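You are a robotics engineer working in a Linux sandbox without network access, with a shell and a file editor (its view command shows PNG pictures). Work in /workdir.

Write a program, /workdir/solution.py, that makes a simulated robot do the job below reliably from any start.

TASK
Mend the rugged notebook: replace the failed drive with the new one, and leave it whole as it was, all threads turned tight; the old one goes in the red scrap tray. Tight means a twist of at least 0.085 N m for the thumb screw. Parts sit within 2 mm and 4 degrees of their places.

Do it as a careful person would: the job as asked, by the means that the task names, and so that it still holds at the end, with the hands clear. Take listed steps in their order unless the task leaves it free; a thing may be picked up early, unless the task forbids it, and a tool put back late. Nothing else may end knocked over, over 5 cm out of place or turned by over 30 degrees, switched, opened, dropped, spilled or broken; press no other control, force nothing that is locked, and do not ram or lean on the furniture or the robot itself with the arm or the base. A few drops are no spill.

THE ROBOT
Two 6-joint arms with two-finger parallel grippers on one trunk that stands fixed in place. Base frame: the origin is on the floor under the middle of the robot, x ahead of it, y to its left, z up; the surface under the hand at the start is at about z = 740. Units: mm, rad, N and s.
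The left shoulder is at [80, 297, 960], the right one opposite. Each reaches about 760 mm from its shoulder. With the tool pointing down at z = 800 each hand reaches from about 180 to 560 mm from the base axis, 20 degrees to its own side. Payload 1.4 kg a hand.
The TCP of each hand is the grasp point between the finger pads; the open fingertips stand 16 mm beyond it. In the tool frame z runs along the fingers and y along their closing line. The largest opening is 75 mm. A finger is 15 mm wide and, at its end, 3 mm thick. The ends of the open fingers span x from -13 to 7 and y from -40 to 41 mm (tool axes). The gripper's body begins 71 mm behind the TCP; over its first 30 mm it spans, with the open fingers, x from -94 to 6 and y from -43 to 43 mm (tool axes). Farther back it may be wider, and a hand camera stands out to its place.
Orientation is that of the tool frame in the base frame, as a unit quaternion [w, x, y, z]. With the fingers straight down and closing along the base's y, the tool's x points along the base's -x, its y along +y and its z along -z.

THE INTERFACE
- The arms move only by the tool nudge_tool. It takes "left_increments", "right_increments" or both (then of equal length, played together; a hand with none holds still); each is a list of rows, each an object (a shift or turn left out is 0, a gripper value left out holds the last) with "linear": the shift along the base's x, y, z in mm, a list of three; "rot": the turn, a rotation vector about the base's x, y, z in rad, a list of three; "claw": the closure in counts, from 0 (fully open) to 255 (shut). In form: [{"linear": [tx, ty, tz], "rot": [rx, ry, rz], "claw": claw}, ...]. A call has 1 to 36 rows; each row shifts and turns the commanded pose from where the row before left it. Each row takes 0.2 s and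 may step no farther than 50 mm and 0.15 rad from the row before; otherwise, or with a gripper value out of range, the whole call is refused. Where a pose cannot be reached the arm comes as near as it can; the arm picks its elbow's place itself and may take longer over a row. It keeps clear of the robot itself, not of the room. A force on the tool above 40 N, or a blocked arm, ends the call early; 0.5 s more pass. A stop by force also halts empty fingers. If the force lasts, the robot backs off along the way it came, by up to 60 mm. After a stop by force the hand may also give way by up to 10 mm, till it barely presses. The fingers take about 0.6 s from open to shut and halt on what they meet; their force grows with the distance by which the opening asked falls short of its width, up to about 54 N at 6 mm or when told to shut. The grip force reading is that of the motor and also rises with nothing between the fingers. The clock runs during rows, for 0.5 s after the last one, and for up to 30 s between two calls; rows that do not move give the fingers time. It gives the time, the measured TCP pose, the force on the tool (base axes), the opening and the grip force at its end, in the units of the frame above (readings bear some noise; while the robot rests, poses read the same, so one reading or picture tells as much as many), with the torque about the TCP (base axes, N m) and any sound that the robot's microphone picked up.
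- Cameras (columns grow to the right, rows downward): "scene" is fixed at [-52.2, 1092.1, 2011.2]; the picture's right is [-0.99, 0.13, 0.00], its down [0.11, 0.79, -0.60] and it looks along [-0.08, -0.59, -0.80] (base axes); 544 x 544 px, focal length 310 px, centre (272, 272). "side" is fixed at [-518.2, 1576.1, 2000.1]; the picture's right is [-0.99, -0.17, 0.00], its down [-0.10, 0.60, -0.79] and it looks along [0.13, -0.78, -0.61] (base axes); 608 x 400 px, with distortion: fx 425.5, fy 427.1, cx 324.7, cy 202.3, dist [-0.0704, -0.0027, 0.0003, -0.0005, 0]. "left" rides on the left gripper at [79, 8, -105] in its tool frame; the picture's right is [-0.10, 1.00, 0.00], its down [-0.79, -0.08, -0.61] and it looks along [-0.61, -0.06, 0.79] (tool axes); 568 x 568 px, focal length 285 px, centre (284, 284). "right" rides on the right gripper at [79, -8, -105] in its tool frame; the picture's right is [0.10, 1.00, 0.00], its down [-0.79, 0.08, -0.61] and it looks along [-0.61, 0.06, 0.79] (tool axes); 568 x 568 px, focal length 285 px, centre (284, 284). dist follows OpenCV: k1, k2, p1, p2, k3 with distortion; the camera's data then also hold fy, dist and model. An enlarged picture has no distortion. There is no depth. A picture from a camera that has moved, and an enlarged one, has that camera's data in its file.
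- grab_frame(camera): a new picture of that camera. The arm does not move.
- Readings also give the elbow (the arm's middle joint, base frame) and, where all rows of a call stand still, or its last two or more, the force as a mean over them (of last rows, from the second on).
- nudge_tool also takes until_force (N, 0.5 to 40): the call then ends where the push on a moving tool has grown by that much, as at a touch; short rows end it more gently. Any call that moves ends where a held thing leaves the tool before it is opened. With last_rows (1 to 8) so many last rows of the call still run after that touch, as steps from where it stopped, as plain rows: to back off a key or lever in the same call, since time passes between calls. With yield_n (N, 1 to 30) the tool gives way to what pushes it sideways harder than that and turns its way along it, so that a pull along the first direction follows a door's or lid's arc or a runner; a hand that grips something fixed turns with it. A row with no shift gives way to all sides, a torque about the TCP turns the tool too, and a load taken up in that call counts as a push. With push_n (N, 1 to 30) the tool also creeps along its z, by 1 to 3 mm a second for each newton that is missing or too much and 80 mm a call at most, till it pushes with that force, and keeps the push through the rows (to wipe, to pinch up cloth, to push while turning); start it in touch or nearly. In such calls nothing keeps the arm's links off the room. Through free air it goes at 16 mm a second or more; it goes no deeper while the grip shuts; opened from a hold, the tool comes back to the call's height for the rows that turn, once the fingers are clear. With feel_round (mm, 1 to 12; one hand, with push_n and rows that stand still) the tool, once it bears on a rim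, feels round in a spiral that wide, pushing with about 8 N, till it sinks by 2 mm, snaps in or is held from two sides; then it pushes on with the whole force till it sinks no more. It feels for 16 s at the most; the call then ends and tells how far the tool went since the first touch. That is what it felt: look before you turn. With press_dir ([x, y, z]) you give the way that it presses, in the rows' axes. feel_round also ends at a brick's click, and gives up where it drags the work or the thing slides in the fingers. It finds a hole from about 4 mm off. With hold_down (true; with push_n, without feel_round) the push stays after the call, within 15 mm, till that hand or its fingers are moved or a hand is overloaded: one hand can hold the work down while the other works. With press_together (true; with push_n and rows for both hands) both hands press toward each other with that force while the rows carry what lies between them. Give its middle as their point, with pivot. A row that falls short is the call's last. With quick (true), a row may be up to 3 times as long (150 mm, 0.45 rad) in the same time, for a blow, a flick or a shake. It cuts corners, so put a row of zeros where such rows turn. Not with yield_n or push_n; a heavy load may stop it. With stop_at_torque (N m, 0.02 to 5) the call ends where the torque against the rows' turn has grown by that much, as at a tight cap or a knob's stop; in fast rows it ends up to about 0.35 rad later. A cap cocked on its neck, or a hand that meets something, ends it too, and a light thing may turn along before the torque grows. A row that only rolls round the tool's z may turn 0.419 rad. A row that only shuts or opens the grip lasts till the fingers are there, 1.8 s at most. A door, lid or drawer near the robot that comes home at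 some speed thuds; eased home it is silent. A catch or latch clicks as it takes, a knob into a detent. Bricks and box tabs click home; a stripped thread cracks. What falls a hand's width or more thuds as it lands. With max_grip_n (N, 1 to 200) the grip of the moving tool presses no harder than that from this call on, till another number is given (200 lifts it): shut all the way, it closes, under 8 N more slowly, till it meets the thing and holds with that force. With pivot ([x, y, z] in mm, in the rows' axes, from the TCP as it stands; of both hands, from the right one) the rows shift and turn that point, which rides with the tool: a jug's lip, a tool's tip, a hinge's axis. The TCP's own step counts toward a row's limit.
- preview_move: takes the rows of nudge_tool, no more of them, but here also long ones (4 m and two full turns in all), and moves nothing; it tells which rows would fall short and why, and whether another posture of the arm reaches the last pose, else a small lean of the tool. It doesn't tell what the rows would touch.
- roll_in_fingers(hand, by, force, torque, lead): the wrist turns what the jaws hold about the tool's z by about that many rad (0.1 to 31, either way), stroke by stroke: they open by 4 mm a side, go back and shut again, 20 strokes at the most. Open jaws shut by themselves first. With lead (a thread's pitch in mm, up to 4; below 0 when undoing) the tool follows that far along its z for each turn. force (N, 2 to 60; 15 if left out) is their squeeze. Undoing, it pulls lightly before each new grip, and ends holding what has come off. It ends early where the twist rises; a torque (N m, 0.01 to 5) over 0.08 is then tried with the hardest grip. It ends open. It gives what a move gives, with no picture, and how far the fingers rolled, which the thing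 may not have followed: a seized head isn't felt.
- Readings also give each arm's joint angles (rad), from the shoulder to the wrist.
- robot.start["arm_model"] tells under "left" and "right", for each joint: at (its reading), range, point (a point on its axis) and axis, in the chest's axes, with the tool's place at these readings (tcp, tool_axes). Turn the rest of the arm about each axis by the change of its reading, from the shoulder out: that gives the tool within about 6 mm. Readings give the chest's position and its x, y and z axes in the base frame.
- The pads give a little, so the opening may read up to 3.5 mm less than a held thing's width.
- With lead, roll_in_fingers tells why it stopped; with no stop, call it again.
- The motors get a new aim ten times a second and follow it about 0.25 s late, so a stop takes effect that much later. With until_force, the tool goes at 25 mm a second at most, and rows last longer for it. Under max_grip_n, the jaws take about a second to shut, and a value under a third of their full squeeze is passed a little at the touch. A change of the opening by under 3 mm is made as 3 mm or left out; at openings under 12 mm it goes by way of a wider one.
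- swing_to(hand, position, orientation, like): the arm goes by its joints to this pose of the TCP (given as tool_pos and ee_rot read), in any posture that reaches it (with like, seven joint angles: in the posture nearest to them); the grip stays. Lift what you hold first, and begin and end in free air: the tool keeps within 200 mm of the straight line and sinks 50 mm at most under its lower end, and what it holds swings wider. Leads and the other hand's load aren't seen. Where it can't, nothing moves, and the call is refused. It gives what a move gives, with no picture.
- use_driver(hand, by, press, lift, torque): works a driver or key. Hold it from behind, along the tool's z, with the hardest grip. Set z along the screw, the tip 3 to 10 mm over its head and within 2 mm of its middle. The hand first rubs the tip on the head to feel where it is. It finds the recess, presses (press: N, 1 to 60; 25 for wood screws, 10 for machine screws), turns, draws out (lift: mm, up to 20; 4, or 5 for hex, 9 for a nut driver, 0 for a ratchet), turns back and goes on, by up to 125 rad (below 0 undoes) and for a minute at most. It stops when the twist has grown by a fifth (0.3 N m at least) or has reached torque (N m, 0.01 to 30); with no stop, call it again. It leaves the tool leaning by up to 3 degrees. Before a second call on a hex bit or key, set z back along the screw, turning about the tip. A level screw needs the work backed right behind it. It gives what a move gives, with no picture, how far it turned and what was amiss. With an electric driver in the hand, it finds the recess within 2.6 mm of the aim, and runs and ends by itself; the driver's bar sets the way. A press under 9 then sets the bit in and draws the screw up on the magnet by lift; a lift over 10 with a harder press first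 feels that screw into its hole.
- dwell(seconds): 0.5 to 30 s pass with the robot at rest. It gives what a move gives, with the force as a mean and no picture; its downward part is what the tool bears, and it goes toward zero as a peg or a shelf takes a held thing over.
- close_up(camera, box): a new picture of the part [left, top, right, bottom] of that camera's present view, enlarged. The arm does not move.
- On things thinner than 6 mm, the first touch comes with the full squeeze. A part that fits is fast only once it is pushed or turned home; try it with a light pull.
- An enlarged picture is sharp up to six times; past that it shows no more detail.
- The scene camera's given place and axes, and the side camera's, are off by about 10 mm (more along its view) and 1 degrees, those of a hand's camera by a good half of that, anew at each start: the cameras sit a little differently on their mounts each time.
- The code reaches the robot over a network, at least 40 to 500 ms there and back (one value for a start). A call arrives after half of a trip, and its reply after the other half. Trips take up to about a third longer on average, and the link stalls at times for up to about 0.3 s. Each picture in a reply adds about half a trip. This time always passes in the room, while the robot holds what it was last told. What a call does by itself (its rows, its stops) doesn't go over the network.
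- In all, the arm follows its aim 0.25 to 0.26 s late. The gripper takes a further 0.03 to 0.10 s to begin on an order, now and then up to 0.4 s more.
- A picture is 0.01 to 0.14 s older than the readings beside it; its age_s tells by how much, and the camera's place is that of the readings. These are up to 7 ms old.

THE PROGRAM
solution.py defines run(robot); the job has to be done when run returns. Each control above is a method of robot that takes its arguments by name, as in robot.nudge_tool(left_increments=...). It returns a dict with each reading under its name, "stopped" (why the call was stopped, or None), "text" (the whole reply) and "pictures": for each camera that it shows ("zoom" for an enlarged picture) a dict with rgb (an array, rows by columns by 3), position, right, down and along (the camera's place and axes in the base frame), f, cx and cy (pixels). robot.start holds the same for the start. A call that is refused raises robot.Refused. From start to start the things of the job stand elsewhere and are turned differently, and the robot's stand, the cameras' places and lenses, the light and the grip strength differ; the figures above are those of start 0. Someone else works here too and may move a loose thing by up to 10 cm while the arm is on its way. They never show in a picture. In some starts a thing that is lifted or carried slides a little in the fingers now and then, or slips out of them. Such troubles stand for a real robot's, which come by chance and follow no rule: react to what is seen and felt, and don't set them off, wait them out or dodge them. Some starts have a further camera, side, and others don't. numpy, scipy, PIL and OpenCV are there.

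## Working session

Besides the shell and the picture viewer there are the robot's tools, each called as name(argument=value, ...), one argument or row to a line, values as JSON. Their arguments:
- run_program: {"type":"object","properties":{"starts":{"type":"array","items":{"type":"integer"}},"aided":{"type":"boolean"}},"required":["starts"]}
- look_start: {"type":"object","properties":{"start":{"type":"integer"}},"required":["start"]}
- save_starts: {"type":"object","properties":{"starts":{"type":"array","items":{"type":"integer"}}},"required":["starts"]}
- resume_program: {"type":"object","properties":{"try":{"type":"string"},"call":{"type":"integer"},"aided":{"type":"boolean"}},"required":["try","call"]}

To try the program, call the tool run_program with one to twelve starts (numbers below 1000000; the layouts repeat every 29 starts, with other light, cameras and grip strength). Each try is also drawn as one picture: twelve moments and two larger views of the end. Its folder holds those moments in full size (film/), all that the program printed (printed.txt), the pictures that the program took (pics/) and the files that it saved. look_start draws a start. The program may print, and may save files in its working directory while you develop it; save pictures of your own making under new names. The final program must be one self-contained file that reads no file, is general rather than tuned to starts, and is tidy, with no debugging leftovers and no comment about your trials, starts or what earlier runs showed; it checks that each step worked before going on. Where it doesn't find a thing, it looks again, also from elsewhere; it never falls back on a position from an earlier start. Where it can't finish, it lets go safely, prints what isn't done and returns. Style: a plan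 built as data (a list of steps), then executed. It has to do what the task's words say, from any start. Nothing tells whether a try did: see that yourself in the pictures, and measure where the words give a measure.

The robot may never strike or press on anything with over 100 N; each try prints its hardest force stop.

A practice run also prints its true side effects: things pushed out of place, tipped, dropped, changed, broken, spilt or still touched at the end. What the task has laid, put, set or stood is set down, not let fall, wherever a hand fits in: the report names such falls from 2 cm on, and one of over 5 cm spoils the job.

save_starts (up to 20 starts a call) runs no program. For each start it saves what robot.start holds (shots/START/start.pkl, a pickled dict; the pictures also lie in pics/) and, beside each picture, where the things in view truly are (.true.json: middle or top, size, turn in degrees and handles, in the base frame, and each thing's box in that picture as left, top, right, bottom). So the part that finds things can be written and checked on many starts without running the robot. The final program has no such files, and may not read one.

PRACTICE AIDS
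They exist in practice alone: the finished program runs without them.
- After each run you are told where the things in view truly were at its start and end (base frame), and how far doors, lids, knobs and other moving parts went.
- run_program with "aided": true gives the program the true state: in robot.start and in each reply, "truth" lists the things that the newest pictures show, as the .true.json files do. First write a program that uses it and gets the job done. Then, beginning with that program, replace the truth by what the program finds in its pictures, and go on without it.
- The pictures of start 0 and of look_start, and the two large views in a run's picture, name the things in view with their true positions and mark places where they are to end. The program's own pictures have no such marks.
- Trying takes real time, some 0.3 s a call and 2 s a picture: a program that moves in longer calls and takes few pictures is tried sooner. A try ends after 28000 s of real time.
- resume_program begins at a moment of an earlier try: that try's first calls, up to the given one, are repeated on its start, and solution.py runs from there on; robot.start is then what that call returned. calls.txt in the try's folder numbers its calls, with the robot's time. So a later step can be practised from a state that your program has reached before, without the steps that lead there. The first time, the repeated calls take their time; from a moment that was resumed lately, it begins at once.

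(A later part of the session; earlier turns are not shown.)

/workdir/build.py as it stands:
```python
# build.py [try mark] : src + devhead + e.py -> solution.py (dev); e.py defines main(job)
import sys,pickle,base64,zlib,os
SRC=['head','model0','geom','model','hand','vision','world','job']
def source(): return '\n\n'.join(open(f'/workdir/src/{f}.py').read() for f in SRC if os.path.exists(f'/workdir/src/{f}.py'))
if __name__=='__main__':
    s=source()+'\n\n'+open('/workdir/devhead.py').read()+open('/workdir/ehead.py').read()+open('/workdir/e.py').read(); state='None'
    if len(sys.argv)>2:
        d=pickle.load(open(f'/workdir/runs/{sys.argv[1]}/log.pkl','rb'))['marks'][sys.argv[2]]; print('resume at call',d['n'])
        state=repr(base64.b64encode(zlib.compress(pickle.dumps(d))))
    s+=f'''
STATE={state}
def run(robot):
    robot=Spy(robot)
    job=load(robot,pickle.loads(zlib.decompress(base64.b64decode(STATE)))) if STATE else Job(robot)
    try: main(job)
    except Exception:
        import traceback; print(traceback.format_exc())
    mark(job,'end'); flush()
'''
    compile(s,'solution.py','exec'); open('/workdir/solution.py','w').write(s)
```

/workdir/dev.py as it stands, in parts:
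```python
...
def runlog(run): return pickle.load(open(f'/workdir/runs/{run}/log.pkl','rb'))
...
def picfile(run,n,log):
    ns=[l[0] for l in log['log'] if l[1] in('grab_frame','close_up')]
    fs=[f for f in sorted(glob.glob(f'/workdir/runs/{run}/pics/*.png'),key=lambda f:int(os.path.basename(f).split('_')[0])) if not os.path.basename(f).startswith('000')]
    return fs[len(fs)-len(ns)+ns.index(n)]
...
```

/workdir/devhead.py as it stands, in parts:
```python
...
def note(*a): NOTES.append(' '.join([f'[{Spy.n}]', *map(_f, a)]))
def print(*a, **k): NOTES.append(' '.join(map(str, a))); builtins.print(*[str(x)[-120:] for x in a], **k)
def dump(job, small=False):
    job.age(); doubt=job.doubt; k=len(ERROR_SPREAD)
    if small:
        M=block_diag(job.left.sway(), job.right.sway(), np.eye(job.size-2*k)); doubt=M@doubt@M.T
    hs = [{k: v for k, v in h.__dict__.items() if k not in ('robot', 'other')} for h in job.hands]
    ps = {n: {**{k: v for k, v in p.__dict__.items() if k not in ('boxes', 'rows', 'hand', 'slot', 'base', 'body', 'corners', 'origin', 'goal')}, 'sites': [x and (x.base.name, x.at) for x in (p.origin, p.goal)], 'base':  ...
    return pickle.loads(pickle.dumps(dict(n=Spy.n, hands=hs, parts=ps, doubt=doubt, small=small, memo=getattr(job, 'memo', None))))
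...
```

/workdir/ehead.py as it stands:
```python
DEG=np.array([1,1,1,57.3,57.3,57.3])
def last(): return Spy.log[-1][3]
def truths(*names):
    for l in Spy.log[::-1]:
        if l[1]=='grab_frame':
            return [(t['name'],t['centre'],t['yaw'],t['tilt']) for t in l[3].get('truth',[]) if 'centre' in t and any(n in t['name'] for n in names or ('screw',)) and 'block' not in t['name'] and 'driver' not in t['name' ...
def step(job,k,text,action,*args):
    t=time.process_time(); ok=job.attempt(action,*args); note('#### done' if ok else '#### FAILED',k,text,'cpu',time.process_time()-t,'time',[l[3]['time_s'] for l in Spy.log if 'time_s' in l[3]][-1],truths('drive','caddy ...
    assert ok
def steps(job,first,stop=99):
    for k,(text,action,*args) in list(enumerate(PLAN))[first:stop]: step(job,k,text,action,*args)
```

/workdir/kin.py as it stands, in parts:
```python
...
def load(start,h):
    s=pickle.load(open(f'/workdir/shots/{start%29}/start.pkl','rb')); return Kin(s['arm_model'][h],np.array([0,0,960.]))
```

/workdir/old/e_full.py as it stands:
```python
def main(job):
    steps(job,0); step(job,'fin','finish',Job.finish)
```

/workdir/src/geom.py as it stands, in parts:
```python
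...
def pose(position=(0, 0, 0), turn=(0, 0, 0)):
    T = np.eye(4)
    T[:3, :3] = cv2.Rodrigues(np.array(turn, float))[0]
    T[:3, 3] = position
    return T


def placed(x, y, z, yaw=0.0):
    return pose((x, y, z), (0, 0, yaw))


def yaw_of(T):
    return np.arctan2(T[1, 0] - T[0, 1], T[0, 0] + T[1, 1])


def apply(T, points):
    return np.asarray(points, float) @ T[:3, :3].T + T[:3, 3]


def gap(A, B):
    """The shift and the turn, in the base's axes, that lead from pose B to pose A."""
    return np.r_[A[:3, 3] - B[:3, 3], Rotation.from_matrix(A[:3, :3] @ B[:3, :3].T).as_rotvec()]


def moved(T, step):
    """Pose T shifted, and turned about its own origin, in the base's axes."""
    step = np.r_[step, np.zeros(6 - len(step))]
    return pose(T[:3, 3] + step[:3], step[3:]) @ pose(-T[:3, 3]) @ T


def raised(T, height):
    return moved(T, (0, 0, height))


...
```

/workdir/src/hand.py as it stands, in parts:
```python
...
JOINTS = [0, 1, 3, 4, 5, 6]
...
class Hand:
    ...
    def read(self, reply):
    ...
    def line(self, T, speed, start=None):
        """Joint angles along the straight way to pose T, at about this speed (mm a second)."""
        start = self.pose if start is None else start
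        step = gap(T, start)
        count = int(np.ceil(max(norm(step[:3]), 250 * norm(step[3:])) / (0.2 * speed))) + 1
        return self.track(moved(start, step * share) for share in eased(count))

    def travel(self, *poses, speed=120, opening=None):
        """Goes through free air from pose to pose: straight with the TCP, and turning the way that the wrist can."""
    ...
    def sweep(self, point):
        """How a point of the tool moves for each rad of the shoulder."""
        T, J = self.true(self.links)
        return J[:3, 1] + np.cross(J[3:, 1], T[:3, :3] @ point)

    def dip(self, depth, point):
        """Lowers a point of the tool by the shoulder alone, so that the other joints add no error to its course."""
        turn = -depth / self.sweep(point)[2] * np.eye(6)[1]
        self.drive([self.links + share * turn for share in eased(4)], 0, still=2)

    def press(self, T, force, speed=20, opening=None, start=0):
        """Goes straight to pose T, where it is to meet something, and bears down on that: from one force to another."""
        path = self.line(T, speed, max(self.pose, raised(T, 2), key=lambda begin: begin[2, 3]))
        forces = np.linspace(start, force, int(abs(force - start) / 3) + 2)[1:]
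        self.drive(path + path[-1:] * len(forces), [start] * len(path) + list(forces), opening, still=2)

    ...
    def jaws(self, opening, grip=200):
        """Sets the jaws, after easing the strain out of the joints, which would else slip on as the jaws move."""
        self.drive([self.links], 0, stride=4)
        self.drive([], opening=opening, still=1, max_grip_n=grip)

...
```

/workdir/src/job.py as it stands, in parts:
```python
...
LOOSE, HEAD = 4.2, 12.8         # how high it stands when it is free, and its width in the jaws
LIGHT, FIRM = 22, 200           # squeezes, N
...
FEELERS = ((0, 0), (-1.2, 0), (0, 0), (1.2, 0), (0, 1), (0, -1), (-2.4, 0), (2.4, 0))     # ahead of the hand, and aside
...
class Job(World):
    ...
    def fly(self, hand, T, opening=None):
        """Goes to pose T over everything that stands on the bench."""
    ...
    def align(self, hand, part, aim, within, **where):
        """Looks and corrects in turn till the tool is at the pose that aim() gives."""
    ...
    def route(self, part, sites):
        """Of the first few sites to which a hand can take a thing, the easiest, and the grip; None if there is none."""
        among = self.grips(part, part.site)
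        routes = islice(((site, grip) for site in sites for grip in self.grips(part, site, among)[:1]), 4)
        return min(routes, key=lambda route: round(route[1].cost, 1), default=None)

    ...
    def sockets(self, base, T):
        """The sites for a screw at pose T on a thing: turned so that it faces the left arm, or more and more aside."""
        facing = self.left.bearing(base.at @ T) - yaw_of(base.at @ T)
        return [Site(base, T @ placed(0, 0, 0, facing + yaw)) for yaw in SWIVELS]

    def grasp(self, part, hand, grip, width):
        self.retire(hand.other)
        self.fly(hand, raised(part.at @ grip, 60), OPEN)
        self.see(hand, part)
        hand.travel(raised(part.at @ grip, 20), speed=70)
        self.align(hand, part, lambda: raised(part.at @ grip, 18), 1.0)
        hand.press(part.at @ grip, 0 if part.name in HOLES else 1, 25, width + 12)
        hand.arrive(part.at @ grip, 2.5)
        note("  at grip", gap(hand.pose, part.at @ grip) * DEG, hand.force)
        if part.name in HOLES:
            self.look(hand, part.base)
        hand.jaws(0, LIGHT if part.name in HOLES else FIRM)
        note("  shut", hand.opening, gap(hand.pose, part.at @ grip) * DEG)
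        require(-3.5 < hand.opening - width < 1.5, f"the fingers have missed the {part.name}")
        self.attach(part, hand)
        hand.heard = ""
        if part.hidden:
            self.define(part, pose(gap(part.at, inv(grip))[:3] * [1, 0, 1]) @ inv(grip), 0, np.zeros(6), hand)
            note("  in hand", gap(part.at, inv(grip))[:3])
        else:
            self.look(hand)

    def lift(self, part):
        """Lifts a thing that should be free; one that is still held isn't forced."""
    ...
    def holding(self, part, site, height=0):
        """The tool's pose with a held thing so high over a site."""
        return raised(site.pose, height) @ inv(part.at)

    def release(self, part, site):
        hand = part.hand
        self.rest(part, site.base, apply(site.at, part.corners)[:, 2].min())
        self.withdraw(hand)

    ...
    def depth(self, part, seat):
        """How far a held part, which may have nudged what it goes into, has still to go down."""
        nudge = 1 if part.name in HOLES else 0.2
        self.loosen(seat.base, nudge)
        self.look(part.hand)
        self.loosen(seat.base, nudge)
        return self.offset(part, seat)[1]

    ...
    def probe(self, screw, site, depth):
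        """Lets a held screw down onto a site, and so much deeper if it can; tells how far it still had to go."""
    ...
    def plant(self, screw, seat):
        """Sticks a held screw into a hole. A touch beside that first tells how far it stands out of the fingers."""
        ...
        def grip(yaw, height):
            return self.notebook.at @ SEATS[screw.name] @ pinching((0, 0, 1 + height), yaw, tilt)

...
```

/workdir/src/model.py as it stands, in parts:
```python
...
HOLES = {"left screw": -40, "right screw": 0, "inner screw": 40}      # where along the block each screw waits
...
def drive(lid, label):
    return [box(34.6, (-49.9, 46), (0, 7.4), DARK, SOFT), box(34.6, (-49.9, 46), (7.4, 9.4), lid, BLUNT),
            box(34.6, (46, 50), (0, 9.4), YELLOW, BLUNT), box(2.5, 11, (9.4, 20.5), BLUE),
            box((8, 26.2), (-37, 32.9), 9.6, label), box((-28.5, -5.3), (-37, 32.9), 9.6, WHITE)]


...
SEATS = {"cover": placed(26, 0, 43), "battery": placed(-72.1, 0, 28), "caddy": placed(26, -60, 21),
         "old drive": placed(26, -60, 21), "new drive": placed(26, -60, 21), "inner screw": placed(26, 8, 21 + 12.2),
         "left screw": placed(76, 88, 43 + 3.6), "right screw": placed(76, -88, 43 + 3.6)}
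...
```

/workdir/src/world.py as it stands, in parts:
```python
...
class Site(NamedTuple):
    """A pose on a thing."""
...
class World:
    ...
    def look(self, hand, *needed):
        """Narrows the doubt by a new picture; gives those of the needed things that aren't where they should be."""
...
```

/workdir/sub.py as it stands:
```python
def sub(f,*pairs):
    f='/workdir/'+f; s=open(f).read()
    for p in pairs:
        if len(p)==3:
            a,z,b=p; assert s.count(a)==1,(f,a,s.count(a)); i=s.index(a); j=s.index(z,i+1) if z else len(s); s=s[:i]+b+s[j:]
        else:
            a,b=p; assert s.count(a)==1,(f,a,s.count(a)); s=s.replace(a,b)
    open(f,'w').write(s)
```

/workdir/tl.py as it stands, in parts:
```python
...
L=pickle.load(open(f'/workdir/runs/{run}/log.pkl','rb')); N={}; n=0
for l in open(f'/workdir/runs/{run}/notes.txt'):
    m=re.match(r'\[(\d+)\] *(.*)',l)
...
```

```bash
cd /workdir && cat > pl2.py <<'E'
exec(open("/workdir/dev.py").read())
import re
rows=[]
for d in sorted(sum((glob.glob(f'/workdir/runs/{a}*') for a in sys.argv[1:]),[])):
    run=os.path.basename(d)
    try: t=open(d+'/notes.txt').read(); L=runlog(run)
    except: continue
    rep={l[0]:l for l in L['log']}
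    for seg in re.split(r'\] route ',t)[1:]:
        h=seg.split('\n')[0]
        if 'screw' not in h or 'notebook' not in h: continue
        seg=re.split(r'\] stroke|####',seg)[0]
        os_=[(int(n),[float(x) for x in re.findall(r'-?\d+\.\d*',m)]) for n,m in re.findall(r'\[(\d+)\]   offset \[(.*?)\]',seg)]
        name=' '.join(h.split()[:2])
        for k,(n,o) in enumerate(os_[:-1]):
            job=load(None,L['views'][n][1]); hand=job.left; p=job.parts[name]
            if not p.hand: continue
            seat=p.goal.pose
            # replay readings backwards: state at n is after the press
            qs=[np.array(rep[m][3]['left_joint angles'])[JOINTS] for m in (n-3,n-2,n-1)] if all('left_joint angles' in rep[m][3] for m in (n-3,n-2,n-1)) else None
            m0=n-3
            while 'left_tool_pos' not in rep[m0][3]: m0-=1
            def rp(m):
                r=rep[m][3]; w,x,y,z=r['left_ee_rot']; return pose(r['left_tool_pos'],Rotation.from_quat([x,y,z,w]).as_rotvec())
            P=[apply(rp(m),p.at[:3,3]) for m in (m0,n-2,n-1)]
            Q=[np.array(rep[m][3]['left_joint angles'])[JOINTS] for m in (m0,n-2,n-1)]
            R=seat[:3,:3].T
            pre=(inv(seat)@p.pose)[:3,3]
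            fe=FEELERS[k-1] if k else (0,0)
            if k==0: pre=pre-(inv(seat)@p.goal.base.at@moved(p.goal.at,(0,-7,3.8)))[:3,3]
            rows.append((run[-8:],name[0],k,R@(P[1]-P[0]),R@(P[2]-P[1]),pre,np.array(o[:3]),fe,(Q[1]-Q[0])*1e3,(Q[2]-Q[1])*1e3))
pickle.dump(rows,open('pl2.pkl','wb'))
np.set_printoptions(precision=1)
for r in rows:
    if os.environ.get('ALL') or abs(r[6][0]-r[7][0])>1.5: print(r[0],r[1],r[2],'dip',r[3][::2],'press',r[4][::2],'pre',r[5][::2],'post',r[6][::2],r[7][0],r[8].round().astype(int),r[9].round().astype(int))
E
OMP_NUM_THREADS=1 python pl2.py 047 050 | cut -c1-170
```

```text
start104 i 0 dip [-2.3 -7.7] press [ 1.7 -0.5] pre [ 1.8 -1.2] post [ 2.  -0.6] 0 [-2 16  1 -4  0  2] [  0  -4  11 -22   2   3]
start104 i 1 dip [-0.7 -4.1] press [ 0.5 -1.4] pre [2.  3.5] post [2.2 3.7] 0 [ 2  7  4 -7  2  2] [ -2 -14  40 -51  -5  -6]
start104 i 2 dip [-1.7 -6.9] press [ 0.1 -2.9] pre [-0.8 -0.2] post [0.9 0.3] -1.2 [ 0 16 -1 -4  0  2] [  0  -5  24 -33  -1  -7]
start104 l 0 dip [-0.3 -3.9] press [ 2.6 -0.7] pre [ 2.4 -1.2] post [ 1.9 -0.5] 0 [ 0  7  2 -5  0  0] [ -2  -3  18 -35  -4   0]
start104 l 1 dip [-1.1 -5.7] press [ 1.1 -1.7] pre [1.7 1.7] post [1.8 4.2] 0 [ 0 11  0  0  0  0] [  3   1   9 -19   2 -12]
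start104 l 2 dip [-0.5 -5.9] press [ 0.8 -1.2] pre [1.6 3.1] post [3.6 3.7] -1.2 [ 0 13  2 -9 -1  0] [  0  -6  21 -28  -4 -11]
start104 l 3 dip [-1.6 -6.6] press [2.6 0.1] pre [3.  3.4] post [3.3 3.8] 0 [ 0 12  0  0  0  0] [  2   0   5 -21   2   4]
_start31 i 0 dip [-1.1 -5.2] press [ 0.2 -0.9] pre [ 0.9 -1.1] post [ 1.7 -0.5] 0 [ 1 12  0 -5  0  0] [  2   2  11 -19   6  -2]
_start31 l 0 dip [-1.8 -7. ] press [ 2.8 -0.3] pre [ 3.5 -0.9] post [ 3.7 -0.3] 0 [-2 18 -5  6  0  0] [ -4  -7  21 -37 -11   0]
_start33 i 1 dip [-2.2 -6.1] press [ 1.2 -0.3] pre [2.  3.2] post [2.4 3.7] 0 [ 0 14  0  0  0  0] [ -7 -10  21 -28 -12  -7]
_start33 r 1 dip [-0.3 -4.3] press [ 0.7 -0.8] pre [1.6 3.2] post [1.7 3.6] 0 [  0   7   5 -10   0   0] [  1 -17  40 -39   5  -2]
_start33 r 2 dip [-1.  -4.5] press [-1.3 -6.7] pre [-1.8 -0.8] post [ 0.5 -0.3] -1.2 [ 2  8  0 -3  2 -1] [  0   4  18 -19  -2   0]
_start43 l 0 dip [-2.  -6.5] press [ 1.8 -0.6] pre [ 1.3 -1. ] post [ 1.7 -0.6] 0 [ 0 15 -1  0 -2  0] [  5  -5  14 -26   9   5]
_start45 i 0 dip [-1.3 -5.9] press [ 2.6 -0.5] pre [ 1.4 -0.8] post [ 1.9 -0.4] 0 [ 0 14  0 -4  0 -1] [  0  -4  19 -38  -2  -6]
_start45 r 0 dip [ 0.4 -4.3] press [ 0.1 -2.6] pre [ 2.1 -1.2] post [ 2.5 -0.6] 0 [ 0 10 -3 -1  0 -1] [  2  -3  21 -28   3   1]
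_start47 i 0 dip [-1.2 -4.6] press [-0.3 -2.1] pre [ 1.1 -0.8] post [ 1.6 -0.5] 0 [ 0  9  1 -5  0  0] [ -2  -5  21 -25   0  -2]
_start47 l 0 dip [-1.9 -6.5] press [ 2.  -0.8] pre [ 2.8 -0.7] post [ 2.7 -0.2] 0 [-2 16 -3  2  0  0] [ -5  -6  19 -33 -11  -7]
_start47 r 0 dip [-1.8 -5.7] press [ 1.7 -0.9] pre [ 2.  -0.3] post [ 2.5 -0. ] 0 [ 0 12  0  0  0  0] [ -6  -9  24 -33  -9  -9]
_start49 i 0 dip [-2.2 -5.1] press [ 1.6 -0.4] pre [ 1.2 -0.5] post [ 1.6 -0.6] 0 [ 0 12 -3  4  2 -2] [  7  -5  19 -30  19   0]
_start49 i 1 dip [-0.2 -5.9] press [-3.2 -2.6] pre [-2.  -0.6] post [-2.3 -0.3] 0 [ 2 14  0 -9  0  0] [ -4  -6  24 -21 -11 -11]
_start49 l 0 dip [-1.9 -5.6] press [-1.4 -1. ] pre [-1.2 -1.5] post [-2.  -0.9] 0 [ 0 12  0  1  0  2] [ -5  -4  19 -24 -11  -5]
_start53 i 0 dip [-1.8 -5.4] press [ 0.8 -0.5] pre [ 1.3 -1. ] post [ 1.7 -0.6] 0 [ 0 12  2 -2  0 -2] [  0  -4  12 -21  -2   0]
_start57 l 0 dip [-0.2 -6.3] press [ 1.5 -1.3] pre [ 3.1 -1.2] post [ 3.2 -0.9] 0 [-2 14  0 -7  2 -2] [  2  -2  17 -29   9  12]
_start70 i 0 dip [-0.7 -5. ] press [ 0.8 -0.7] pre [ 1.2 -1. ] post [ 1.7 -0.6] 0 [ 0 10  0 -7  0 -2] [  2  -3  14 -23   0   0]
_start70 r 0 dip [-0.9 -5.4] press [ 2.3 -1.2] pre [ 3.1 -1. ] post [ 3.  -0.1] 0 [ 0 12 -4  1  0 -2] [ -2 -11  37 -52   3  -3]
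_start58 l 0 dip [-0.9 -6.6] press [ 1.4 -0.7] pre [ 2.5 -1.3] post [ 3.8 -0.7] 0 [ 0 12  2 -7  2  0] [ -7  -5  22 -36 -18  -7]
_start58 r 0 dip [-1.5 -6.4] press [ 0.6 -0.9] pre [ 1.1 -1. ] post [ 1.6 -0.4] 0 [ 0 12 -3  0  0  1] [ -5  -2  14 -16  -9   0]
_start58 r 1 dip [-0.2 -4.8] press [ 0.6 -1.2] pre [1.6 2.2] post [2.6 3.3] 0 [ 0 12 -6  0  0  0] [ -3 -14  37 -40  -9  -5]
_start58 r 2 dip [-0.8 -3.7] press [-0.3 -4.6] pre [-1.1 -0.9] post [ 1.  -0.3] -1.2 [ 0  7  3 -3 -2  0] [ -5  -5  28 -33  -5   0]
_start62 r 0 dip [-0.5 -6.1] press [ 1.6 -0.8] pre [ 2.6 -0.8] post [ 3.5 -0.2] 0 [ 2 12  0 -6  0  0] [ -6 -10  30 -40 -11   7]
_start80 l 1 dip [-1.3 -4.2] press [ 3.2 -0.5] pre [3.  3.4] post [4.2 3.9] 0 [ 0 10 -1  0  0  0] [  2   0  12 -31  -2  -7]
_start80 r 0 dip [ 0.  -3.2] press [ 0.3 -2. ] pre [ 1.7 -0.7] post [ 2.  -0.3] 0 [ 0  5  1 -5  0  0] [  0 -15  41 -42   6   9]
_start80 r 1 dip [-1.1 -4.7] press [ 1. -1.] pre [1.8 3. ] post [2.8 3.7] 0 [ 0 10  0 -2 -1  0] [ -3  -5  15 -19  -4 -11]
_start80 r 2 dip [-1.9 -5.5] press [1.  0.2] pre [0.3 4.9] post [2.  4.9] -1.2 [ 0 14 -5  5  0  0] [  0 -10  23 -26   0   0]
_start80 r 3 dip [-1.1 -4.5] press [ 0.5 -0.1] pre [1.5 4.4] post [1.9 4.7] 0 [ 0 11 -1  0  0  0] [  0 -19  38 -38  -2   0]
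_start80 r 5 dip [-1.8 -3.4] press [ 1.2 -0.3] pre [1.4 4.1] post [2.1 4.6] 0 [ 0  7  0  4 -2  0] [  0 -21  42 -47  -2   0]
_start80 r 7 dip [-2.3 -5.1] press [ 0.3 -3.8] pre [-3.   0.7] post [0.1 0.7] -2.4 [ 1  7  9 -7  0  0] [ -5 -12  42 -47  -9   0]
```

```bash
cd /workdir && cp -r src old/src9 && cp e.py e_full.py && cat > e.py <<'E'
def main(job):
    screw=job.parts['left screw']; hand=job.left
    sites=job.sockets(job.parts["block"], placed(0, HOLES[screw.name], 16))
    screw.goal,grip=job.route(screw,sites)
    job.grasp(screw,hand,grip.at,grip.width); job.lift(screw)
    seat=screw.origin; screw.goal=seat
    def shot(tag):
        job.look(hand); note('SHOT',tag,hand.opening,gap(inv(seat.pose)@screw.pose,pose())*DEG,hand.force,[t for t in truths() if norm(np.array(t[1])-seat.pose[:3,3])<30])
    for squeeze in (LIGHT,FIRM):
        hand.jaws(0,squeeze); shot(f'squeeze {squeeze}')
        seat=Site(job.notebook,pose(raised(SEATS[screw.name],LOOSE)[:3,3])@placed(0,0,0,yaw_of(seat.at))); screw.goal=seat
        job.plant(screw,seat); shot('planted')
        for dx,f in ((-3,3),(3,3),(-6,5),(6,5),(-10,8),(10,8),(-15,8),(15,8),(0,3)):
            site=Site(seat.base,seat.at@pose((dx,0,0)))
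            hand.press(job.holding(screw,site),f,15); shot(f'dx {dx} f {f}')
        hand.drive(hand.line(raised(hand.pose,25),30),0,still=2); shot('up')
E
python build.py 047_start45 3
```

```text
resume at call 110
```

resume_program(
  try="047_start45",
  call=110,
  aided=true,
)

```text
start 45: the program ran to its end; ended at 529 s after 107 calls; force stops 0; side effects: wl cover screw is still touched; picture: runs/051_start45/film.png
truly, at the start (base frame, mm): service cover middle [511.0, 115.0, 789.0], turned -90.0 degrees; drive middle [377.0, -146.0, 750.0], turned -95.0 degrees; clip-in battery middle [423.0, 115.0, 782.0], turned -90.0 degrees; thumb screw middle [561.0, 203.0, 786.0], turned -90.0 degrees; thumb screw middle [561.0, 27.0, 786.0], turned -90.0 degrees; red scrap tray top [600.0, -180.0, 744.0], turned -88.0 degrees; rugged notebook middle [485.0, 115.0, 771.0], turned -90.0 degrees; screw block middle [460.0, -150.0, 748.0], turned -90.0 degrees; steel thumb nut middle [331.0, -415.0, 757.0], turned 90.0 degrees; cooler clip middle [379.0, -415.0, 762.0], turned -90.0 degrees; red scrap tray middle [600.0, -180.0, 752.0], turned -88.0 degrees
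truly, at the end (base frame, mm): service cover middle [511.0, 116.0, 789.0], turned -90.0 degrees; drive middle [377.0, -146.0, 750.0], turned -95.0 degrees; clip-in battery middle [415.0, 336.0, 754.0], turned 0.0 degrees; thumb screw middle [561.0, 204.0, 812.0], turned -147.0 degrees; thumb screw middle [561.0, 28.0, 786.0], turned -90.0 degrees; red scrap tray top [600.0, -180.0, 744.0], turned -88.0 degrees; rugged notebook middle [485.0, 116.0, 771.0], turned -90.0 degrees; notebook leaflet middle [738.0, 121.0, 873.0], turned -91.0 degrees; steel thumb nut middle [331.0, -415.0, 757.0], turned 90.0 degrees; cooler clip middle [379.0, -415.0, 762.0], turned -90.0 degrees; steel thumb nut middle [331.0, -461.0, 757.0], turned 90.0 degrees; cooler clip middle [379.0, -460.0, 762.0], turned -90.0 degrees; steel thumb nut middle [331.0, -507.0, 757.0], turned 90.0 degrees; parts block middle [355.0, -485.0, 746.0], turned -90.0 degrees; beeper middle [379.0, -505.0, 754.0], turned -90.0 degrees; steel thumb nut middle [331.0, -553.0, 757.0], turned 90.0 degrees
```

```bash
cd /workdir && grep -a -E "SHOT|offset|Trace|Error" runs/051_start45/notes.txt | cut -c1-200; python - <<'E'
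exec(open("/workdir/dev.py").read())
import re
run='051_start45'; L=runlog(run); ims=[]
for n,tag in re.findall(r'\[(\d+)\] SHOT (\S+ \S+)',open(f'runs/{run}/notes.txt').read()):
    im=cv2.resize(cv2.imread(picfile(run,int(n),L))[205:295,245:330],None,fx=2.4,fy=2.4,interpolation=cv2.INTER_CUBIC); cv2.putText(im,tag,(3,15),0,.5,(0,255,255),1); ims.append(im)
while len(ims)%6: ims.append(0*ims[0])
cv2.imwrite('t.png',np.vstack([np.hstack(ims[i:i+6]) for i in range(0,len(ims),6)]))
E
```

```text
[125] SHOT squeeze 22 12.50 [ 0.27  1.22 31.67  0.11  0.39  0.12] [0.5  0.1  0.07] []
[133]   offset [ 3.04  0.4  -0.58  0.12 -0.45  0.15] -0.51
[144]   offset [-0.37 -0.01 -0.02  0.08  0.34  0.21] 0.03
[145] SHOT planted 12.50 [-0.38 -0.    0.01  0.08  0.32  0.22] [-0.81  0.78  7.02] [('thumb screw', [561.0, 203.0, 791.0], -146.0, 0)]
[147] SHOT dx -3 f 3 12.50 [-0.41  0.06 -0.12 -0.12 -0.09 -0.06] [-0.57 -0.57  7.81] [('thumb screw', [561.0, 203.0, 791.0], -147.0, 0)]
[149] SHOT dx 3 f 3 12.50 [-0.36  0.01 -0.19  0.09  0.54  0.03] [-2.81  1.16  4.16] [('thumb screw', [561.0, 203.0, 791.0], -147.0, 0)]
[151] SHOT dx -6 f 5 12.50 [-0.39  0.03 -0.19  0.11 -0.65 -0.06] [-0.05  0.47  8.65] [('thumb screw', [561.0, 203.0, 791.0], -147.0, 0)]
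[153] SHOT dx 6 f 5 12.50 [-0.24  0.01 -0.21  0.1   1.24 -0.05] [-5.67  1.08  7.16] [('thumb screw', [561.0, 203.0, 791.0], -147.0, 0)]
[155] SHOT dx -10 f 8 12.50 [-0.13 -0.01 -0.12 -0.06 -2.04  0.18] [ 2.8  -0.74  7.05] [('thumb screw', [561.0, 203.0, 791.0], -147.0, 0)]
[157] SHOT dx 10 f 8 12.50 [-0.35 -0.   -0.22  0.11  1.98 -0.1 ] [-5.87  0.78 11.9 ] [('thumb screw', [561.0, 203.0, 791.0], -147.0, 0)]
[159] SHOT dx -15 f 8 12.50 [-1.01 -0.27 -0.18 -0.11 -2.89  0.11] [ 3.36 -0.75  6.62] [('thumb screw', [561.0, 203.0, 791.0], -147.0, 0)]
[161] SHOT dx 15 f 8 12.50 [-0.31  0.05 -0.42  0.03  3.42 -0.07] [-7.64  1.25 13.6 ] [('thumb screw', [561.0, 203.0, 791.0], -147.0, 0)]
[163] SHOT dx 0 f 3 12.50 [ 0.15 -0.01 -0.59 -0.21  0.5   0.27] [-0.68 -0.42  6.8 ] [('thumb screw', [561.0, 203.0, 791.0], -147.0, 0)]
[165] SHOT up 12.50 [ 3.27 -0.02 28.11 -0.22 -0.24  0.19] [-0.19 -0.21 -1.32] [('thumb screw', [564.0, 203.0, 819.0], -147.0, 2)]
[168] SHOT squeeze 200 12.20 [ 3.46 -0.04 28.   -0.27 -0.24  0.14] [-0.12 -0.16  0.1 ] [('thumb screw', [564.0, 203.0, 819.0], -147.0, 2)]
[188]   offset [ 0.58  0.91 -0.67  0.09  0.03  0.01] -0.65
[196]   offset [ 0.32 -0.02 -0.08 -0.01  0.51  0.02] -0.02
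[197] SHOT planted 12.20 [ 0.33 -0.01 -0.03 -0.01  0.5   0.01] [-0.83 -0.01  7.  ] [('thumb screw', [560.0, 204.0, 791.0], -147.0, 0)]
[199] SHOT dx -3 f 3 12.20 [ 0.31  0.    0.03 -0.03 -0.42  0.  ] [ 1.8  -0.73  4.6 ] [('thumb screw', [560.0, 204.0, 791.0], -147.0, 0)]
[201] SHOT dx 3 f 3 12.20 [ 0.4  -0.03 -0.04 -0.01  0.3   0.01] [-4.72  0.73  5.91] [('thumb screw', [560.0, 204.0, 791.0], -147.0, 0)]
[203] SHOT dx -6 f 5 12.20 [ 0.15 -0.08 -0.17 -0.06 -1.11  0.01] [ 1.06 -0.32  6.34] [('thumb screw', [560.0, 204.0, 791.0], -147.0, 0)]
[205] SHOT dx 6 f 5 12.20 [ 0.34  0.01 -0.08  0.01  1.17  0.01] [-5.21  0.91  7.76] [('thumb screw', [560.0, 204.0, 791.0], -147.0, 0)]
[207] SHOT dx -10 f 8 12.20 [ 0.53 -0.02 -0.03 -0.06 -2.06  0.05] [ 2.74 -0.82  7.5 ] [('thumb screw', [560.0, 204.0, 791.0], -147.0, 0)]
[209] SHOT dx 10 f 8 12.20 [ 0.44  0.03 -0.14  0.01  1.87  0.13] [-8.06  1.74 13.6 ] [('thumb screw', [560.0, 204.0, 791.0], -147.0, 0)]
[211] SHOT dx -15 f 8 12.20 [ 0.19  0.02 -0.16  0.   -3.27 -0.14] [ 5.39 -1.26  5.78] [('thumb screw', [560.0, 204.0, 791.0], -147.0, 0)]
[213] SHOT dx 15 f 8 12.20 [ 0.36 -0.02 -0.14  0.08  3.27 -0.  ] [-9.35  1.57 15.44] [('thumb screw', [560.0, 204.0, 791.0], -147.0, 0)]
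[215] SHOT dx 0 f 3 12.20 [ 0.52 -0.02 -0.22 -0.01  0.49 -0.05] [-0.49 -0.53  7.19] [('thumb screw', [560.0, 204.0, 791.0], -147.0, 0)]
[217] SHOT up 12.20 [ 1.    0.02 21.49 -0.03  0.7  -0.08] [-0.79  0.16 -2.49] [('thumb screw', [561.0, 204.0, 812.0], -147.0, 0)]
```

View /workdir/t.png

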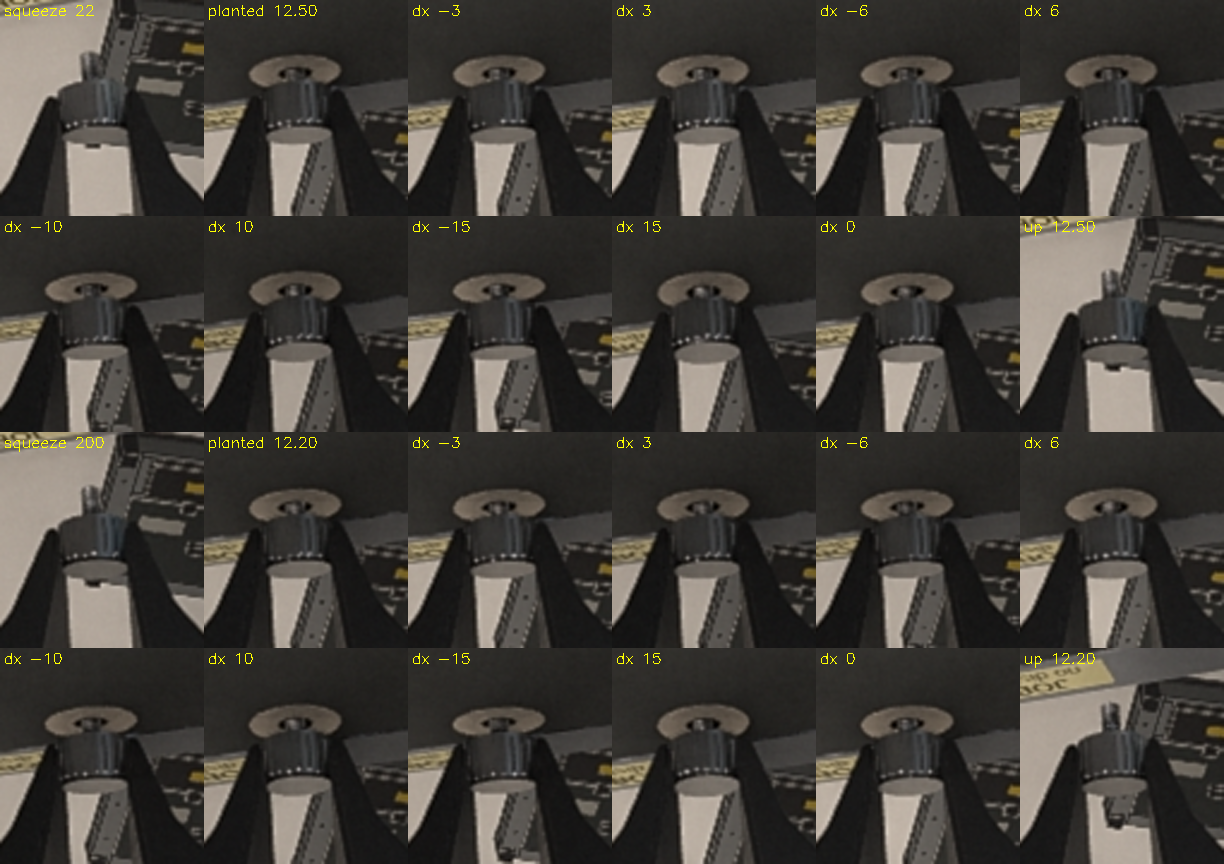

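```bash
cd /workdir && cat > e.py <<'E'
def main(job):
    screw=job.parts['left screw']; hand=job.left
    sites=job.sockets(job.parts["block"], placed(0, HOLES[screw.name], 16))
    screw.goal,grip=job.route(screw,sites)
    job.grasp(screw,hand,grip.at,grip.width); job.lift(screw)
    seat=screw.origin; screw.goal=seat
    def shot(tag):
        job.look(hand); t=[t for t in truths() if norm(np.array(t[1])-screw.pose[:3,3])<30]
        note('SHOT',tag,hand.opening,gap(inv(seat.pose)@screw.pose,pose())*DEG,hand.force,t); return t and t[0][3]>14
    for squeeze in (FIRM,LIGHT):
        hand.jaws(0,squeeze); shot(f'squeeze {squeeze}')
        seat=Site(job.notebook,pose(raised(SEATS[screw.name],LOOSE+3.8)[:3,3]+(-8,-25,0))@placed(0,0,0,yaw_of(seat.at))); screw.goal=seat
        job.fly(hand,job.holding(screw,seat,20)); job.probe(screw,seat,0); shot('touched -')
        for dx,f in ((-4,3),(4,3),(-8,3),(8,3),(-8,6),(8,6),(-12,10),(12,10),(-15,15),(15,15),(0,3)):
            site=Site(seat.base,seat.at@pose((dx,0,0)))
            hand.press(job.holding(screw,site),f,15)
            if shot(f'dx {dx} f {f}'): break
        hand.drive(hand.line(raised(hand.pose,25),30),0,still=2); shot('up')
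E
python build.py 047_start45 3
```

```text
resume at call 110
```

resume_program(
  try="047_start45",
  call=110,
  aided=true,
)

```text
start 45: the program ran to its end; ended at 486 s after 76 calls; force stops 0; side effects: wl cover screw is still touched; picture: runs/052_start45/film.png
truly, at the start (base frame, mm): service cover middle [511.0, 115.0, 789.0], turned -90.0 degrees; drive middle [377.0, -146.0, 750.0], turned -95.0 degrees; clip-in battery middle [423.0, 115.0, 782.0], turned -90.0 degrees; thumb screw middle [561.0, 203.0, 786.0], turned -90.0 degrees; thumb screw middle [561.0, 27.0, 786.0], turned -90.0 degrees; red scrap tray top [600.0, -180.0, 744.0], turned -88.0 degrees; rugged notebook middle [485.0, 115.0, 771.0], turned -90.0 degrees; screw block middle [460.0, -150.0, 748.0], turned -90.0 degrees; steel thumb nut middle [331.0, -415.0, 757.0], turned 90.0 degrees; cooler clip middle [379.0, -415.0, 762.0], turned -90.0 degrees; red scrap tray middle [600.0, -180.0, 752.0], turned -88.0 degrees
truly, at the end (base frame, mm): service cover middle [511.0, 115.0, 789.0], turned -90.0 degrees; drive middle [377.0, -146.0, 750.0], turned -95.0 degrees; clip-in battery middle [415.0, 336.0, 754.0], turned 0.0 degrees; thumb screw middle [557.0, 177.0, 817.0], turned -145.0 degrees; thumb screw middle [561.0, 27.0, 786.0], turned -90.0 degrees; red scrap tray top [600.0, -180.0, 744.0], turned -88.0 degrees; rugged notebook middle [485.0, 115.0, 771.0], turned -90.0 degrees; notebook leaflet middle [738.0, 121.0, 873.0], turned -91.0 degrees; steel thumb nut middle [331.0, -415.0, 757.0], turned 90.0 degrees; cooler clip middle [379.0, -415.0, 762.0], turned -90.0 degrees; steel thumb nut middle [331.0, -461.0, 757.0],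 turned 90.0 degrees; cooler clip middle [379.0, -460.0, 762.0], turned -90.0 degrees; steel thumb nut middle [331.0, -507.0, 757.0], turned 90.0 degrees; parts block middle [355.0, -485.0, 746.0], turned -90.0 degrees; beeper middle [379.0, -505.0, 754.0], turned -90.0 degrees; steel thumb nut middle [331.0, -553.0, 757.0], turned 90.0 degrees
```

```bash
cd /workdir && grep -a -E "SHOT|Trace|Error" runs/052_start45/notes.txt | cut -c1-200 | sed "s/'thumb screw', //"
```

```text
[125] SHOT squeeze 200 12.20 [-0.98  1.02 31.61  0.08 -0.11  0.02] [-1.49  0.37 -0.31] [([560.0, 204.0, 822.0], -147.0, 0)]
[133] SHOT touched - 12.20 [ 2.28 -0.34 -0.49 -0.11 -0.32 -0.08] [ 0.84 -0.21  5.48] [([555.0, 177.0, 794.0], -147.0, 1)]
[135] SHOT dx -4 f 3 12.20 [ 0.14  0.44 -0.5   0.32 -1.1   0.14] [ 1.63 -0.07  5.6 ] [([553.0, 179.0, 794.0], -147.0, 1)]
[137] SHOT dx 4 f 3 12.20 [ 4.57 -0.8  -0.51  0.01 -0.5  -0.09] [-2.14  0.22  3.28] [([557.0, 177.0, 794.0], -147.0, 1)]
[139] SHOT dx -8 f 3 12.20 [-1.4  -0.37 -0.37 -0.11 -1.27 -0.03] [ 1.18 -0.75  5.38] [([551.0, 178.0, 794.0], -147.0, 1)]
[141] SHOT dx 8 f 3 12.20 [ 8.68  0.5  -0.5  -0.01 -0.48 -0.25] [-1.94  0.22  3.13] [([562.0, 177.0, 794.0], -147.0, 1)]
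[143] SHOT dx -8 f 6 12.20 [-1.73  0.32 -0.56  0.3  -0.89  0.3 ] [ 1.24 -0.74  8.38] [([551.0, 179.0, 794.0], -146.0, 0)]
[145] SHOT dx 8 f 6 12.20 [ 8.31 -0.72 -0.55 -0.1  -0.2  -0.28] [-1.17 -0.14  6.13] [([561.0, 176.0, 795.0], -147.0, 1)]
[147] SHOT dx -12 f 10 12.20 [-7.27  0.19 -0.61  0.4  -0.82  0.2 ] [-0.84 -0.04 10.33] [([546.0, 180.0, 794.0], -146.0, 0)]
[149] SHOT dx 12 f 10 12.20 [13.5  -1.69 -0.65 -0.05 -0.14 -0.39] [-2.23 -0.17 10.99] [([565.0, 174.0, 795.0], -147.0, 2)]
[151] SHOT dx -15 f 15 12.20 [-7.93 -0.55 -0.84  0.22 -1.46  0.09] [ 1.38 -0.12 15.52] [([544.0, 179.0, 794.0], -146.0, 1)]
[153] SHOT dx 15 f 15 12.20 [13.19 -1.6  -1.21 -0.1   0.7  -0.51] [-3.58  0.7  16.9 ] [([564.0, 174.0, 795.0], -146.0, 12)]
[155] SHOT dx 0 f 3 12.20 [ 7.22 -0.02 -0.85 -0.07 -1.49  0.19] [ 2.96 -0.74  4.69] [([559.0, 177.0, 795.0], -145.0, 10)]
[157] SHOT up 12.20 [ 6.17  0.09 19.06 -0.08 -1.11  0.19] [ 0.09  0.05 -2.3 ] [([558.0, 177.0, 814.0], -145.0, 11)]
[160] SHOT squeeze 22 12.50 [ 6.84 -0.01 19.49 -0.12 -1.25  0.19] [-1.39  0.3   0.  ] [([559.0, 177.0, 815.0], -145.0, 10)]
[172] SHOT touched - 12.50 [ 1.95  0.24 -1.08  0.09 -0.16  0.02] [ 1.16 -0.2   5.36] [([554.0, 178.0, 795.0], -145.0, 12)]
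[174] SHOT dx -4 f 3 12.50 [-0.48 -0.18 -1.02 -0.19 -0.6   0.18] [ 1.25 -0.08  5.23] [([551.0, 178.0, 795.0], -145.0, 12)]
[176] SHOT dx 4 f 3 12.50 [ 1.72 -0.06 -1.15  0.11  0.06 -0.14] [-1.38  0.53  2.95] [([553.0, 178.0, 795.0], -145.0, 13)]
[178] SHOT dx -8 f 3 12.50 [-5.19  0.18 -1.23 -0.01 -0.6   0.14] [0.71 0.51 5.08] [([546.0, 180.0, 795.0], -145.0, 12)]
[180] SHOT dx 8 f 3 12.50 [ 5.34 -0.89 -1.18 -0.13 -0.24 -0.16] [-1.89 -0.26  4.1 ] [([557.0, 177.0, 795.0], -145.0, 13)]
[182] SHOT dx -8 f 6 12.50 [-1.48 -0.35 -1.29 -0.03 -1.21  0.27] [ 2.69 -0.65  6.54] [([550.0, 178.0, 795.0], -145.0, 13)]
[184] SHOT dx 8 f 6 12.50 [ 6.64 -0.88 -1.62 -0.1  -0.01 -0.13] [-0.61 -0.47  7.03] [([557.0, 176.0, 794.0], -145.0, 18)]
[186] SHOT up 12.50 [ 6.1  -0.41 21.44 -0.11 -0.19 -0.08] [-0.5   0.05 -2.23] [([557.0, 177.0, 817.0], -145.0, 18)]
```

```bash
cd /workdir && grep -a -B12 "in hand \[ *5\.[78]" runs/050_start62/notes.txt | cut -c1-170; grep -a -h "in hand" runs/047*/notes.txt runs/050*/notes.txt | sed 's/.*hand \[//;s/\]//' | awk '{printf "%.1f/%.1f ",$1,$3}'; echo; grep -a -c " short " runs/047*/notes.txt runs/050*/notes.txt | tr '\n' ' '; sed -n 108,175p runs/049_start62/calls.txt | awk '{printf "%s:%s%s ",$1,$2,($4=="grab_frame"?"G":"")}'
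```

```text
[728]   offset [-0.62  0.45  0.1   0.01 -0.03  0.54] 0.15
[728] #### done 17 fit the cover cpu 15.69 time 1892.00 [('service cover', [561.0, 214.0, 789.0], -90.0, 0), ('drive', [560.0, 155.0, 771.0], -90.0, 0), ('clip-in battery
[728] == mark 17
[728] route left screw left 12.80 0.65 0.49 notebook [76.  88.  50.8] 0.00
[730] look old drive:0.91 tray:0.98 block:1.00 left screw:1.00 right screw:0.90
[732] look old drive:0.91 tray:0.77 block:0.98 left screw:0.74 right screw:1.00
[734]   align 0.40 [-0.14  0.28 -0.66 -0.53  0.47 -0.11]
[735] look old drive:0.92 tray:0.84 block:0.98 left screw:0.71 right screw:1.00
[735]   align 0.57 [-0.5  -0.11 -0.61 -0.55  0.46 -0.14]
[736]   at grip [ 1.66  0.91  1.44 -0.11 -0.05  0.09] [-0.94  0.08  1.52]
[737] look tray:0.94 block:0.93 left screw:0.52 right screw:0.77
[739]   shut 12.40 [ 4.11 -0.93  4.27 -0.51 -0.54  0.11]
[739]   in hand [5.79 0.   1.01]
1.6/1.1 3.0/2.5 0.3/-0.5 -0.0/0.4 0.4/0.8 0.3/0.8 0.2/0.1 0.5/0.9 -1.0/1.1 -0.4/0.6 -0.9/0.7 -0.8/0.1 -0.6/-0.7 -0.9/-1.1 -1.3/-0.4 1.1/1.1 1.9/0.3 1.0/0.1 -0.4/-0.8 -0.9/0.3 0.6/-0.4 -1.1/0.5 -0.8/-0.0 -0.1/0.9 0.5/0.8 -0.4/0.5 -0.5/0.3 -0.6/-0.1 0.5/0.0 -0.0/-0.3 1.7/0.3 1.5/1.3 0.0/-0.0 -0.2/-0.6 1.0/1.1 -1.5/0.5 2.4/-0.0 0.8/0.8 -1.0/-0.1 -1.7/-0.1 0.0/0.1 -0.5/-0.5 0.2/0.4 -0.3/0.4 1.2/-0.7 0.6/1.0 1.2/0.2 -0.7/-0.2 -0.2/0.5 0.1/1.6 -1.2/0.9 1.9/-0.4 -3.0/-0.9 -0.9/-0.1 -0.6/-0.7 0.7/0.9 -0.0/0.6 -1.2/0.7 -2.4/1.5 1.5/0.0 0.3/-0.4 3.3/-0.3 -0.5/0.4 -1.4/1.4 -0.3/0.7 -1.1/0.5 1.1/0.3 0.3/-0.9 -0.2/-0.6 0.1/-0.0 1.1/-0.5 -0.8/0.1 -0.8/-0.3 -4.4/-2.5 -2.7/-1.7 1.1/1.8 5.8/1.0 -1.5/0.9 -0.4/-0.4 -2.0/-0.1 -2.5/-0.3 0.8/0.6 -1.3/0.3 0.2/0.1 
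runs/047_start104/notes.txt:49 runs/047_start31/notes.txt:7 runs/047_start33/notes.txt:34 runs/047_start39/notes.txt:5 runs/047_start43/notes.txt:11 runs/047_start45/notes.txt:8 runs/047_start47/notes.txt:2 runs/047_start49/notes.txt:3 runs/047_start53/notes.txt:60 runs/047_start54/notes.txt:1 runs/047_start57/notes.txt:2 runs/047_start70/notes.txt:3 runs/050_start58/notes.txt:13 runs/050_start62/notes.txt:33 runs/050_start80/notes.txt:2 108:265.6 109:268.9 110:272.8 111:276.0 112:279.8 113:283.0 114:286.6 115:289.6 116:293.4 117:296.7 118:300.3 119:303.6 120:307.2 121:310.4 122:314.3 123:317.6 124:319.2 125:320.8 126:324.4 127:327.7 128:329.4 129:330.9 130:334.6 131:337.8 132:341.6 133:344.9 134:348.8 135:352.1 136:353.7 137:357.7 138:360.9 139:364.7 140:367.9 141:369.6 142:375.4 143:376.6 144:379.1 145:380.6 146:382.4 147:385.2 148:386.5 149:389.5 150:391.9 151:392.2G 152:395.6 153:395.9G 154:400.3 155:400.6G 156:403.1 157:405.5 158:408.2 159:410.8 160:412.4 161:413.9 162:419.4 163:422.7 164:424.3 165:425.9 166:431.8 167:434.9 168:440.5 169:443.9 170:449.6 171:452.8 172:454.4 173:456.0 174:461.7 175:464.8 
```

```bash
cd /workdir && python - <<'E'
from sub import sub
sub('src/job.py',('''            self.look(hand, part.base)
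        hand.jaws(0, LIGHT if part.name in HOLES else FIRM)
''','''            self.look(hand, part.base)
            hand.jaws(0, LIGHT)
        hand.jaws(0, FIRM)
'''))
E
cat > e.py <<'E'
def probe(self, screw, site, depth, variant):
        hand, point, end = screw.hand, screw.at[:3, 3], Site(site.base, raised(site.at, -depth))
        way = hand.sweep(point) / hand.sweep(point)[2]
        hand.travel(moved(self.holding(screw, site), 6 * way), speed=40)
        self.align(hand, site.base, lambda: moved(self.holding(screw, site), 5 * way), 0.5,
                   span=7, point=point, way=way)
        hand.dip(gap(screw.pose, site.pose)[2] + 2, point)
        if variant=='A': hand.press(self.holding(screw, end), 3, 15)
        else: hand.press(moved(hand.pose, gap(end.pose, screw.pose)[:3]), 3, 15)
        self.depth(screw, end)
        note('RESULT',variant,depth,gap(inv(end.pose)@screw.pose,pose())*DEG,hand.force,[t[3] for t in truths() if norm(np.array(t[1])-screw.pose[:3,3])<30])
def main(job):
    screw=next(p for p in map(job.parts.get,HOLES) if p.base is job.notebook); hand=job.left
    sites=job.sockets(job.parts["block"], placed(0, HOLES[screw.name], 16))
    screw.goal,grip=job.route(screw,sites)
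    job.grasp(screw,hand,grip.at,grip.width); job.lift(screw)
    seat=Site(job.notebook,pose(raised(SEATS[screw.name],LOOSE)[:3,3])@placed(0,0,0,yaw_of(screw.origin.at))); screw.goal=seat
    job.plant(screw,seat)
    for v in 'AB'*5: probe(job,screw,Site(seat.base, moved(seat.at, (0, -7, 3.8))),0,v)
    for v in 'AB'*6: probe(job,screw,Site(seat.base, raised(seat.at, 3.8)),3.8,v)
    job.release(screw,seat)
E
python build.py 050_start80 5
```

```text
resume at call 215
```

resume_program(
  try="050_start80",
  call=215,
  aided=true,
)

```text
start 80: the program ran to its end; ended at 966 s after 233 calls; force stops 0; side effects: none; picture: runs/053_start80/film.png
truly, at the start (base frame, mm): service cover middle [461.0, 165.0, 789.0], turned -90.0 degrees; drive middle [302.0, -78.0, 750.0], turned -25.0 degrees; clip-in battery middle [373.0, 165.0, 782.0], turned -90.0 degrees; thumb screw middle [511.0, 253.0, 786.0], turned -90.0 degrees; thumb screw middle [511.0, 77.0, 786.0], turned -90.0 degrees; red scrap tray top [560.0, -120.0, 744.0], turned -93.0 degrees; rugged notebook middle [435.0, 165.0, 771.0], turned -90.0 degrees; screw block middle [410.0, -100.0, 748.0], turned -90.0 degrees; steel thumb nut middle [281.0, -365.0, 757.0], turned 90.0 degrees; red scrap tray middle [560.0, -120.0, 752.0], turned -93.0 degrees; cooler clip middle [329.0, -365.0, 762.0], turned -90.0 degrees; notebook leaflet middle [676.0, 188.0, 873.0], turned -91.0 degrees; steel thumb nut middle [281.0, -411.0, 757.0], turned 90.0 degrees; cooler clip middle [329.0, -410.0, 762.0], turned -90.0 degrees; parts block middle [305.0, -435.0, 746.0], turned -90.0 degrees
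truly, at the end (base frame, mm): service cover middle [461.0, 164.0, 789.0], turned -90.0 degrees; drive middle [302.0, -78.0, 750.0], turned -25.0 degrees; clip-in battery middle [378.0, 401.0, 754.0], turned 0.0 degrees; thumb screw middle [408.0, -138.0, 756.0], turned -161.0 degrees; thumb screw middle [511.0, 76.0, 791.0], turned -132.0 degrees; red scrap tray top [560.0, -120.0, 744.0], turned -93.0 degrees; rugged notebook middle [435.0, 164.0, 771.0], turned -90.0 degrees; notebook leaflet middle [676.0, 188.0, 873.0], turned -91.0 degrees; cooler clip middle [329.0, -410.0, 762.0], turned -90.0 degrees; cooler clip middle [329.0, -365.0, 762.0], turned -90.0 degrees; steel thumb nut middle [281.0, -411.0, 757.0], turned 90.0 degrees; beeper middle [329.0, -455.0, 754.0], turned -90.0 degrees; steel thumb nut middle [281.0, -457.0, 757.0], turned 90.0 degrees; screw block middle [409.0, -99.0, 748.0], turned -90.0 degrees; steel thumb nut middle [281.0, -365.0, 757.0], turned 90.0 degrees; red scrap tray middle [560.0, -120.0, 752.0], turned -93.0 degrees
```

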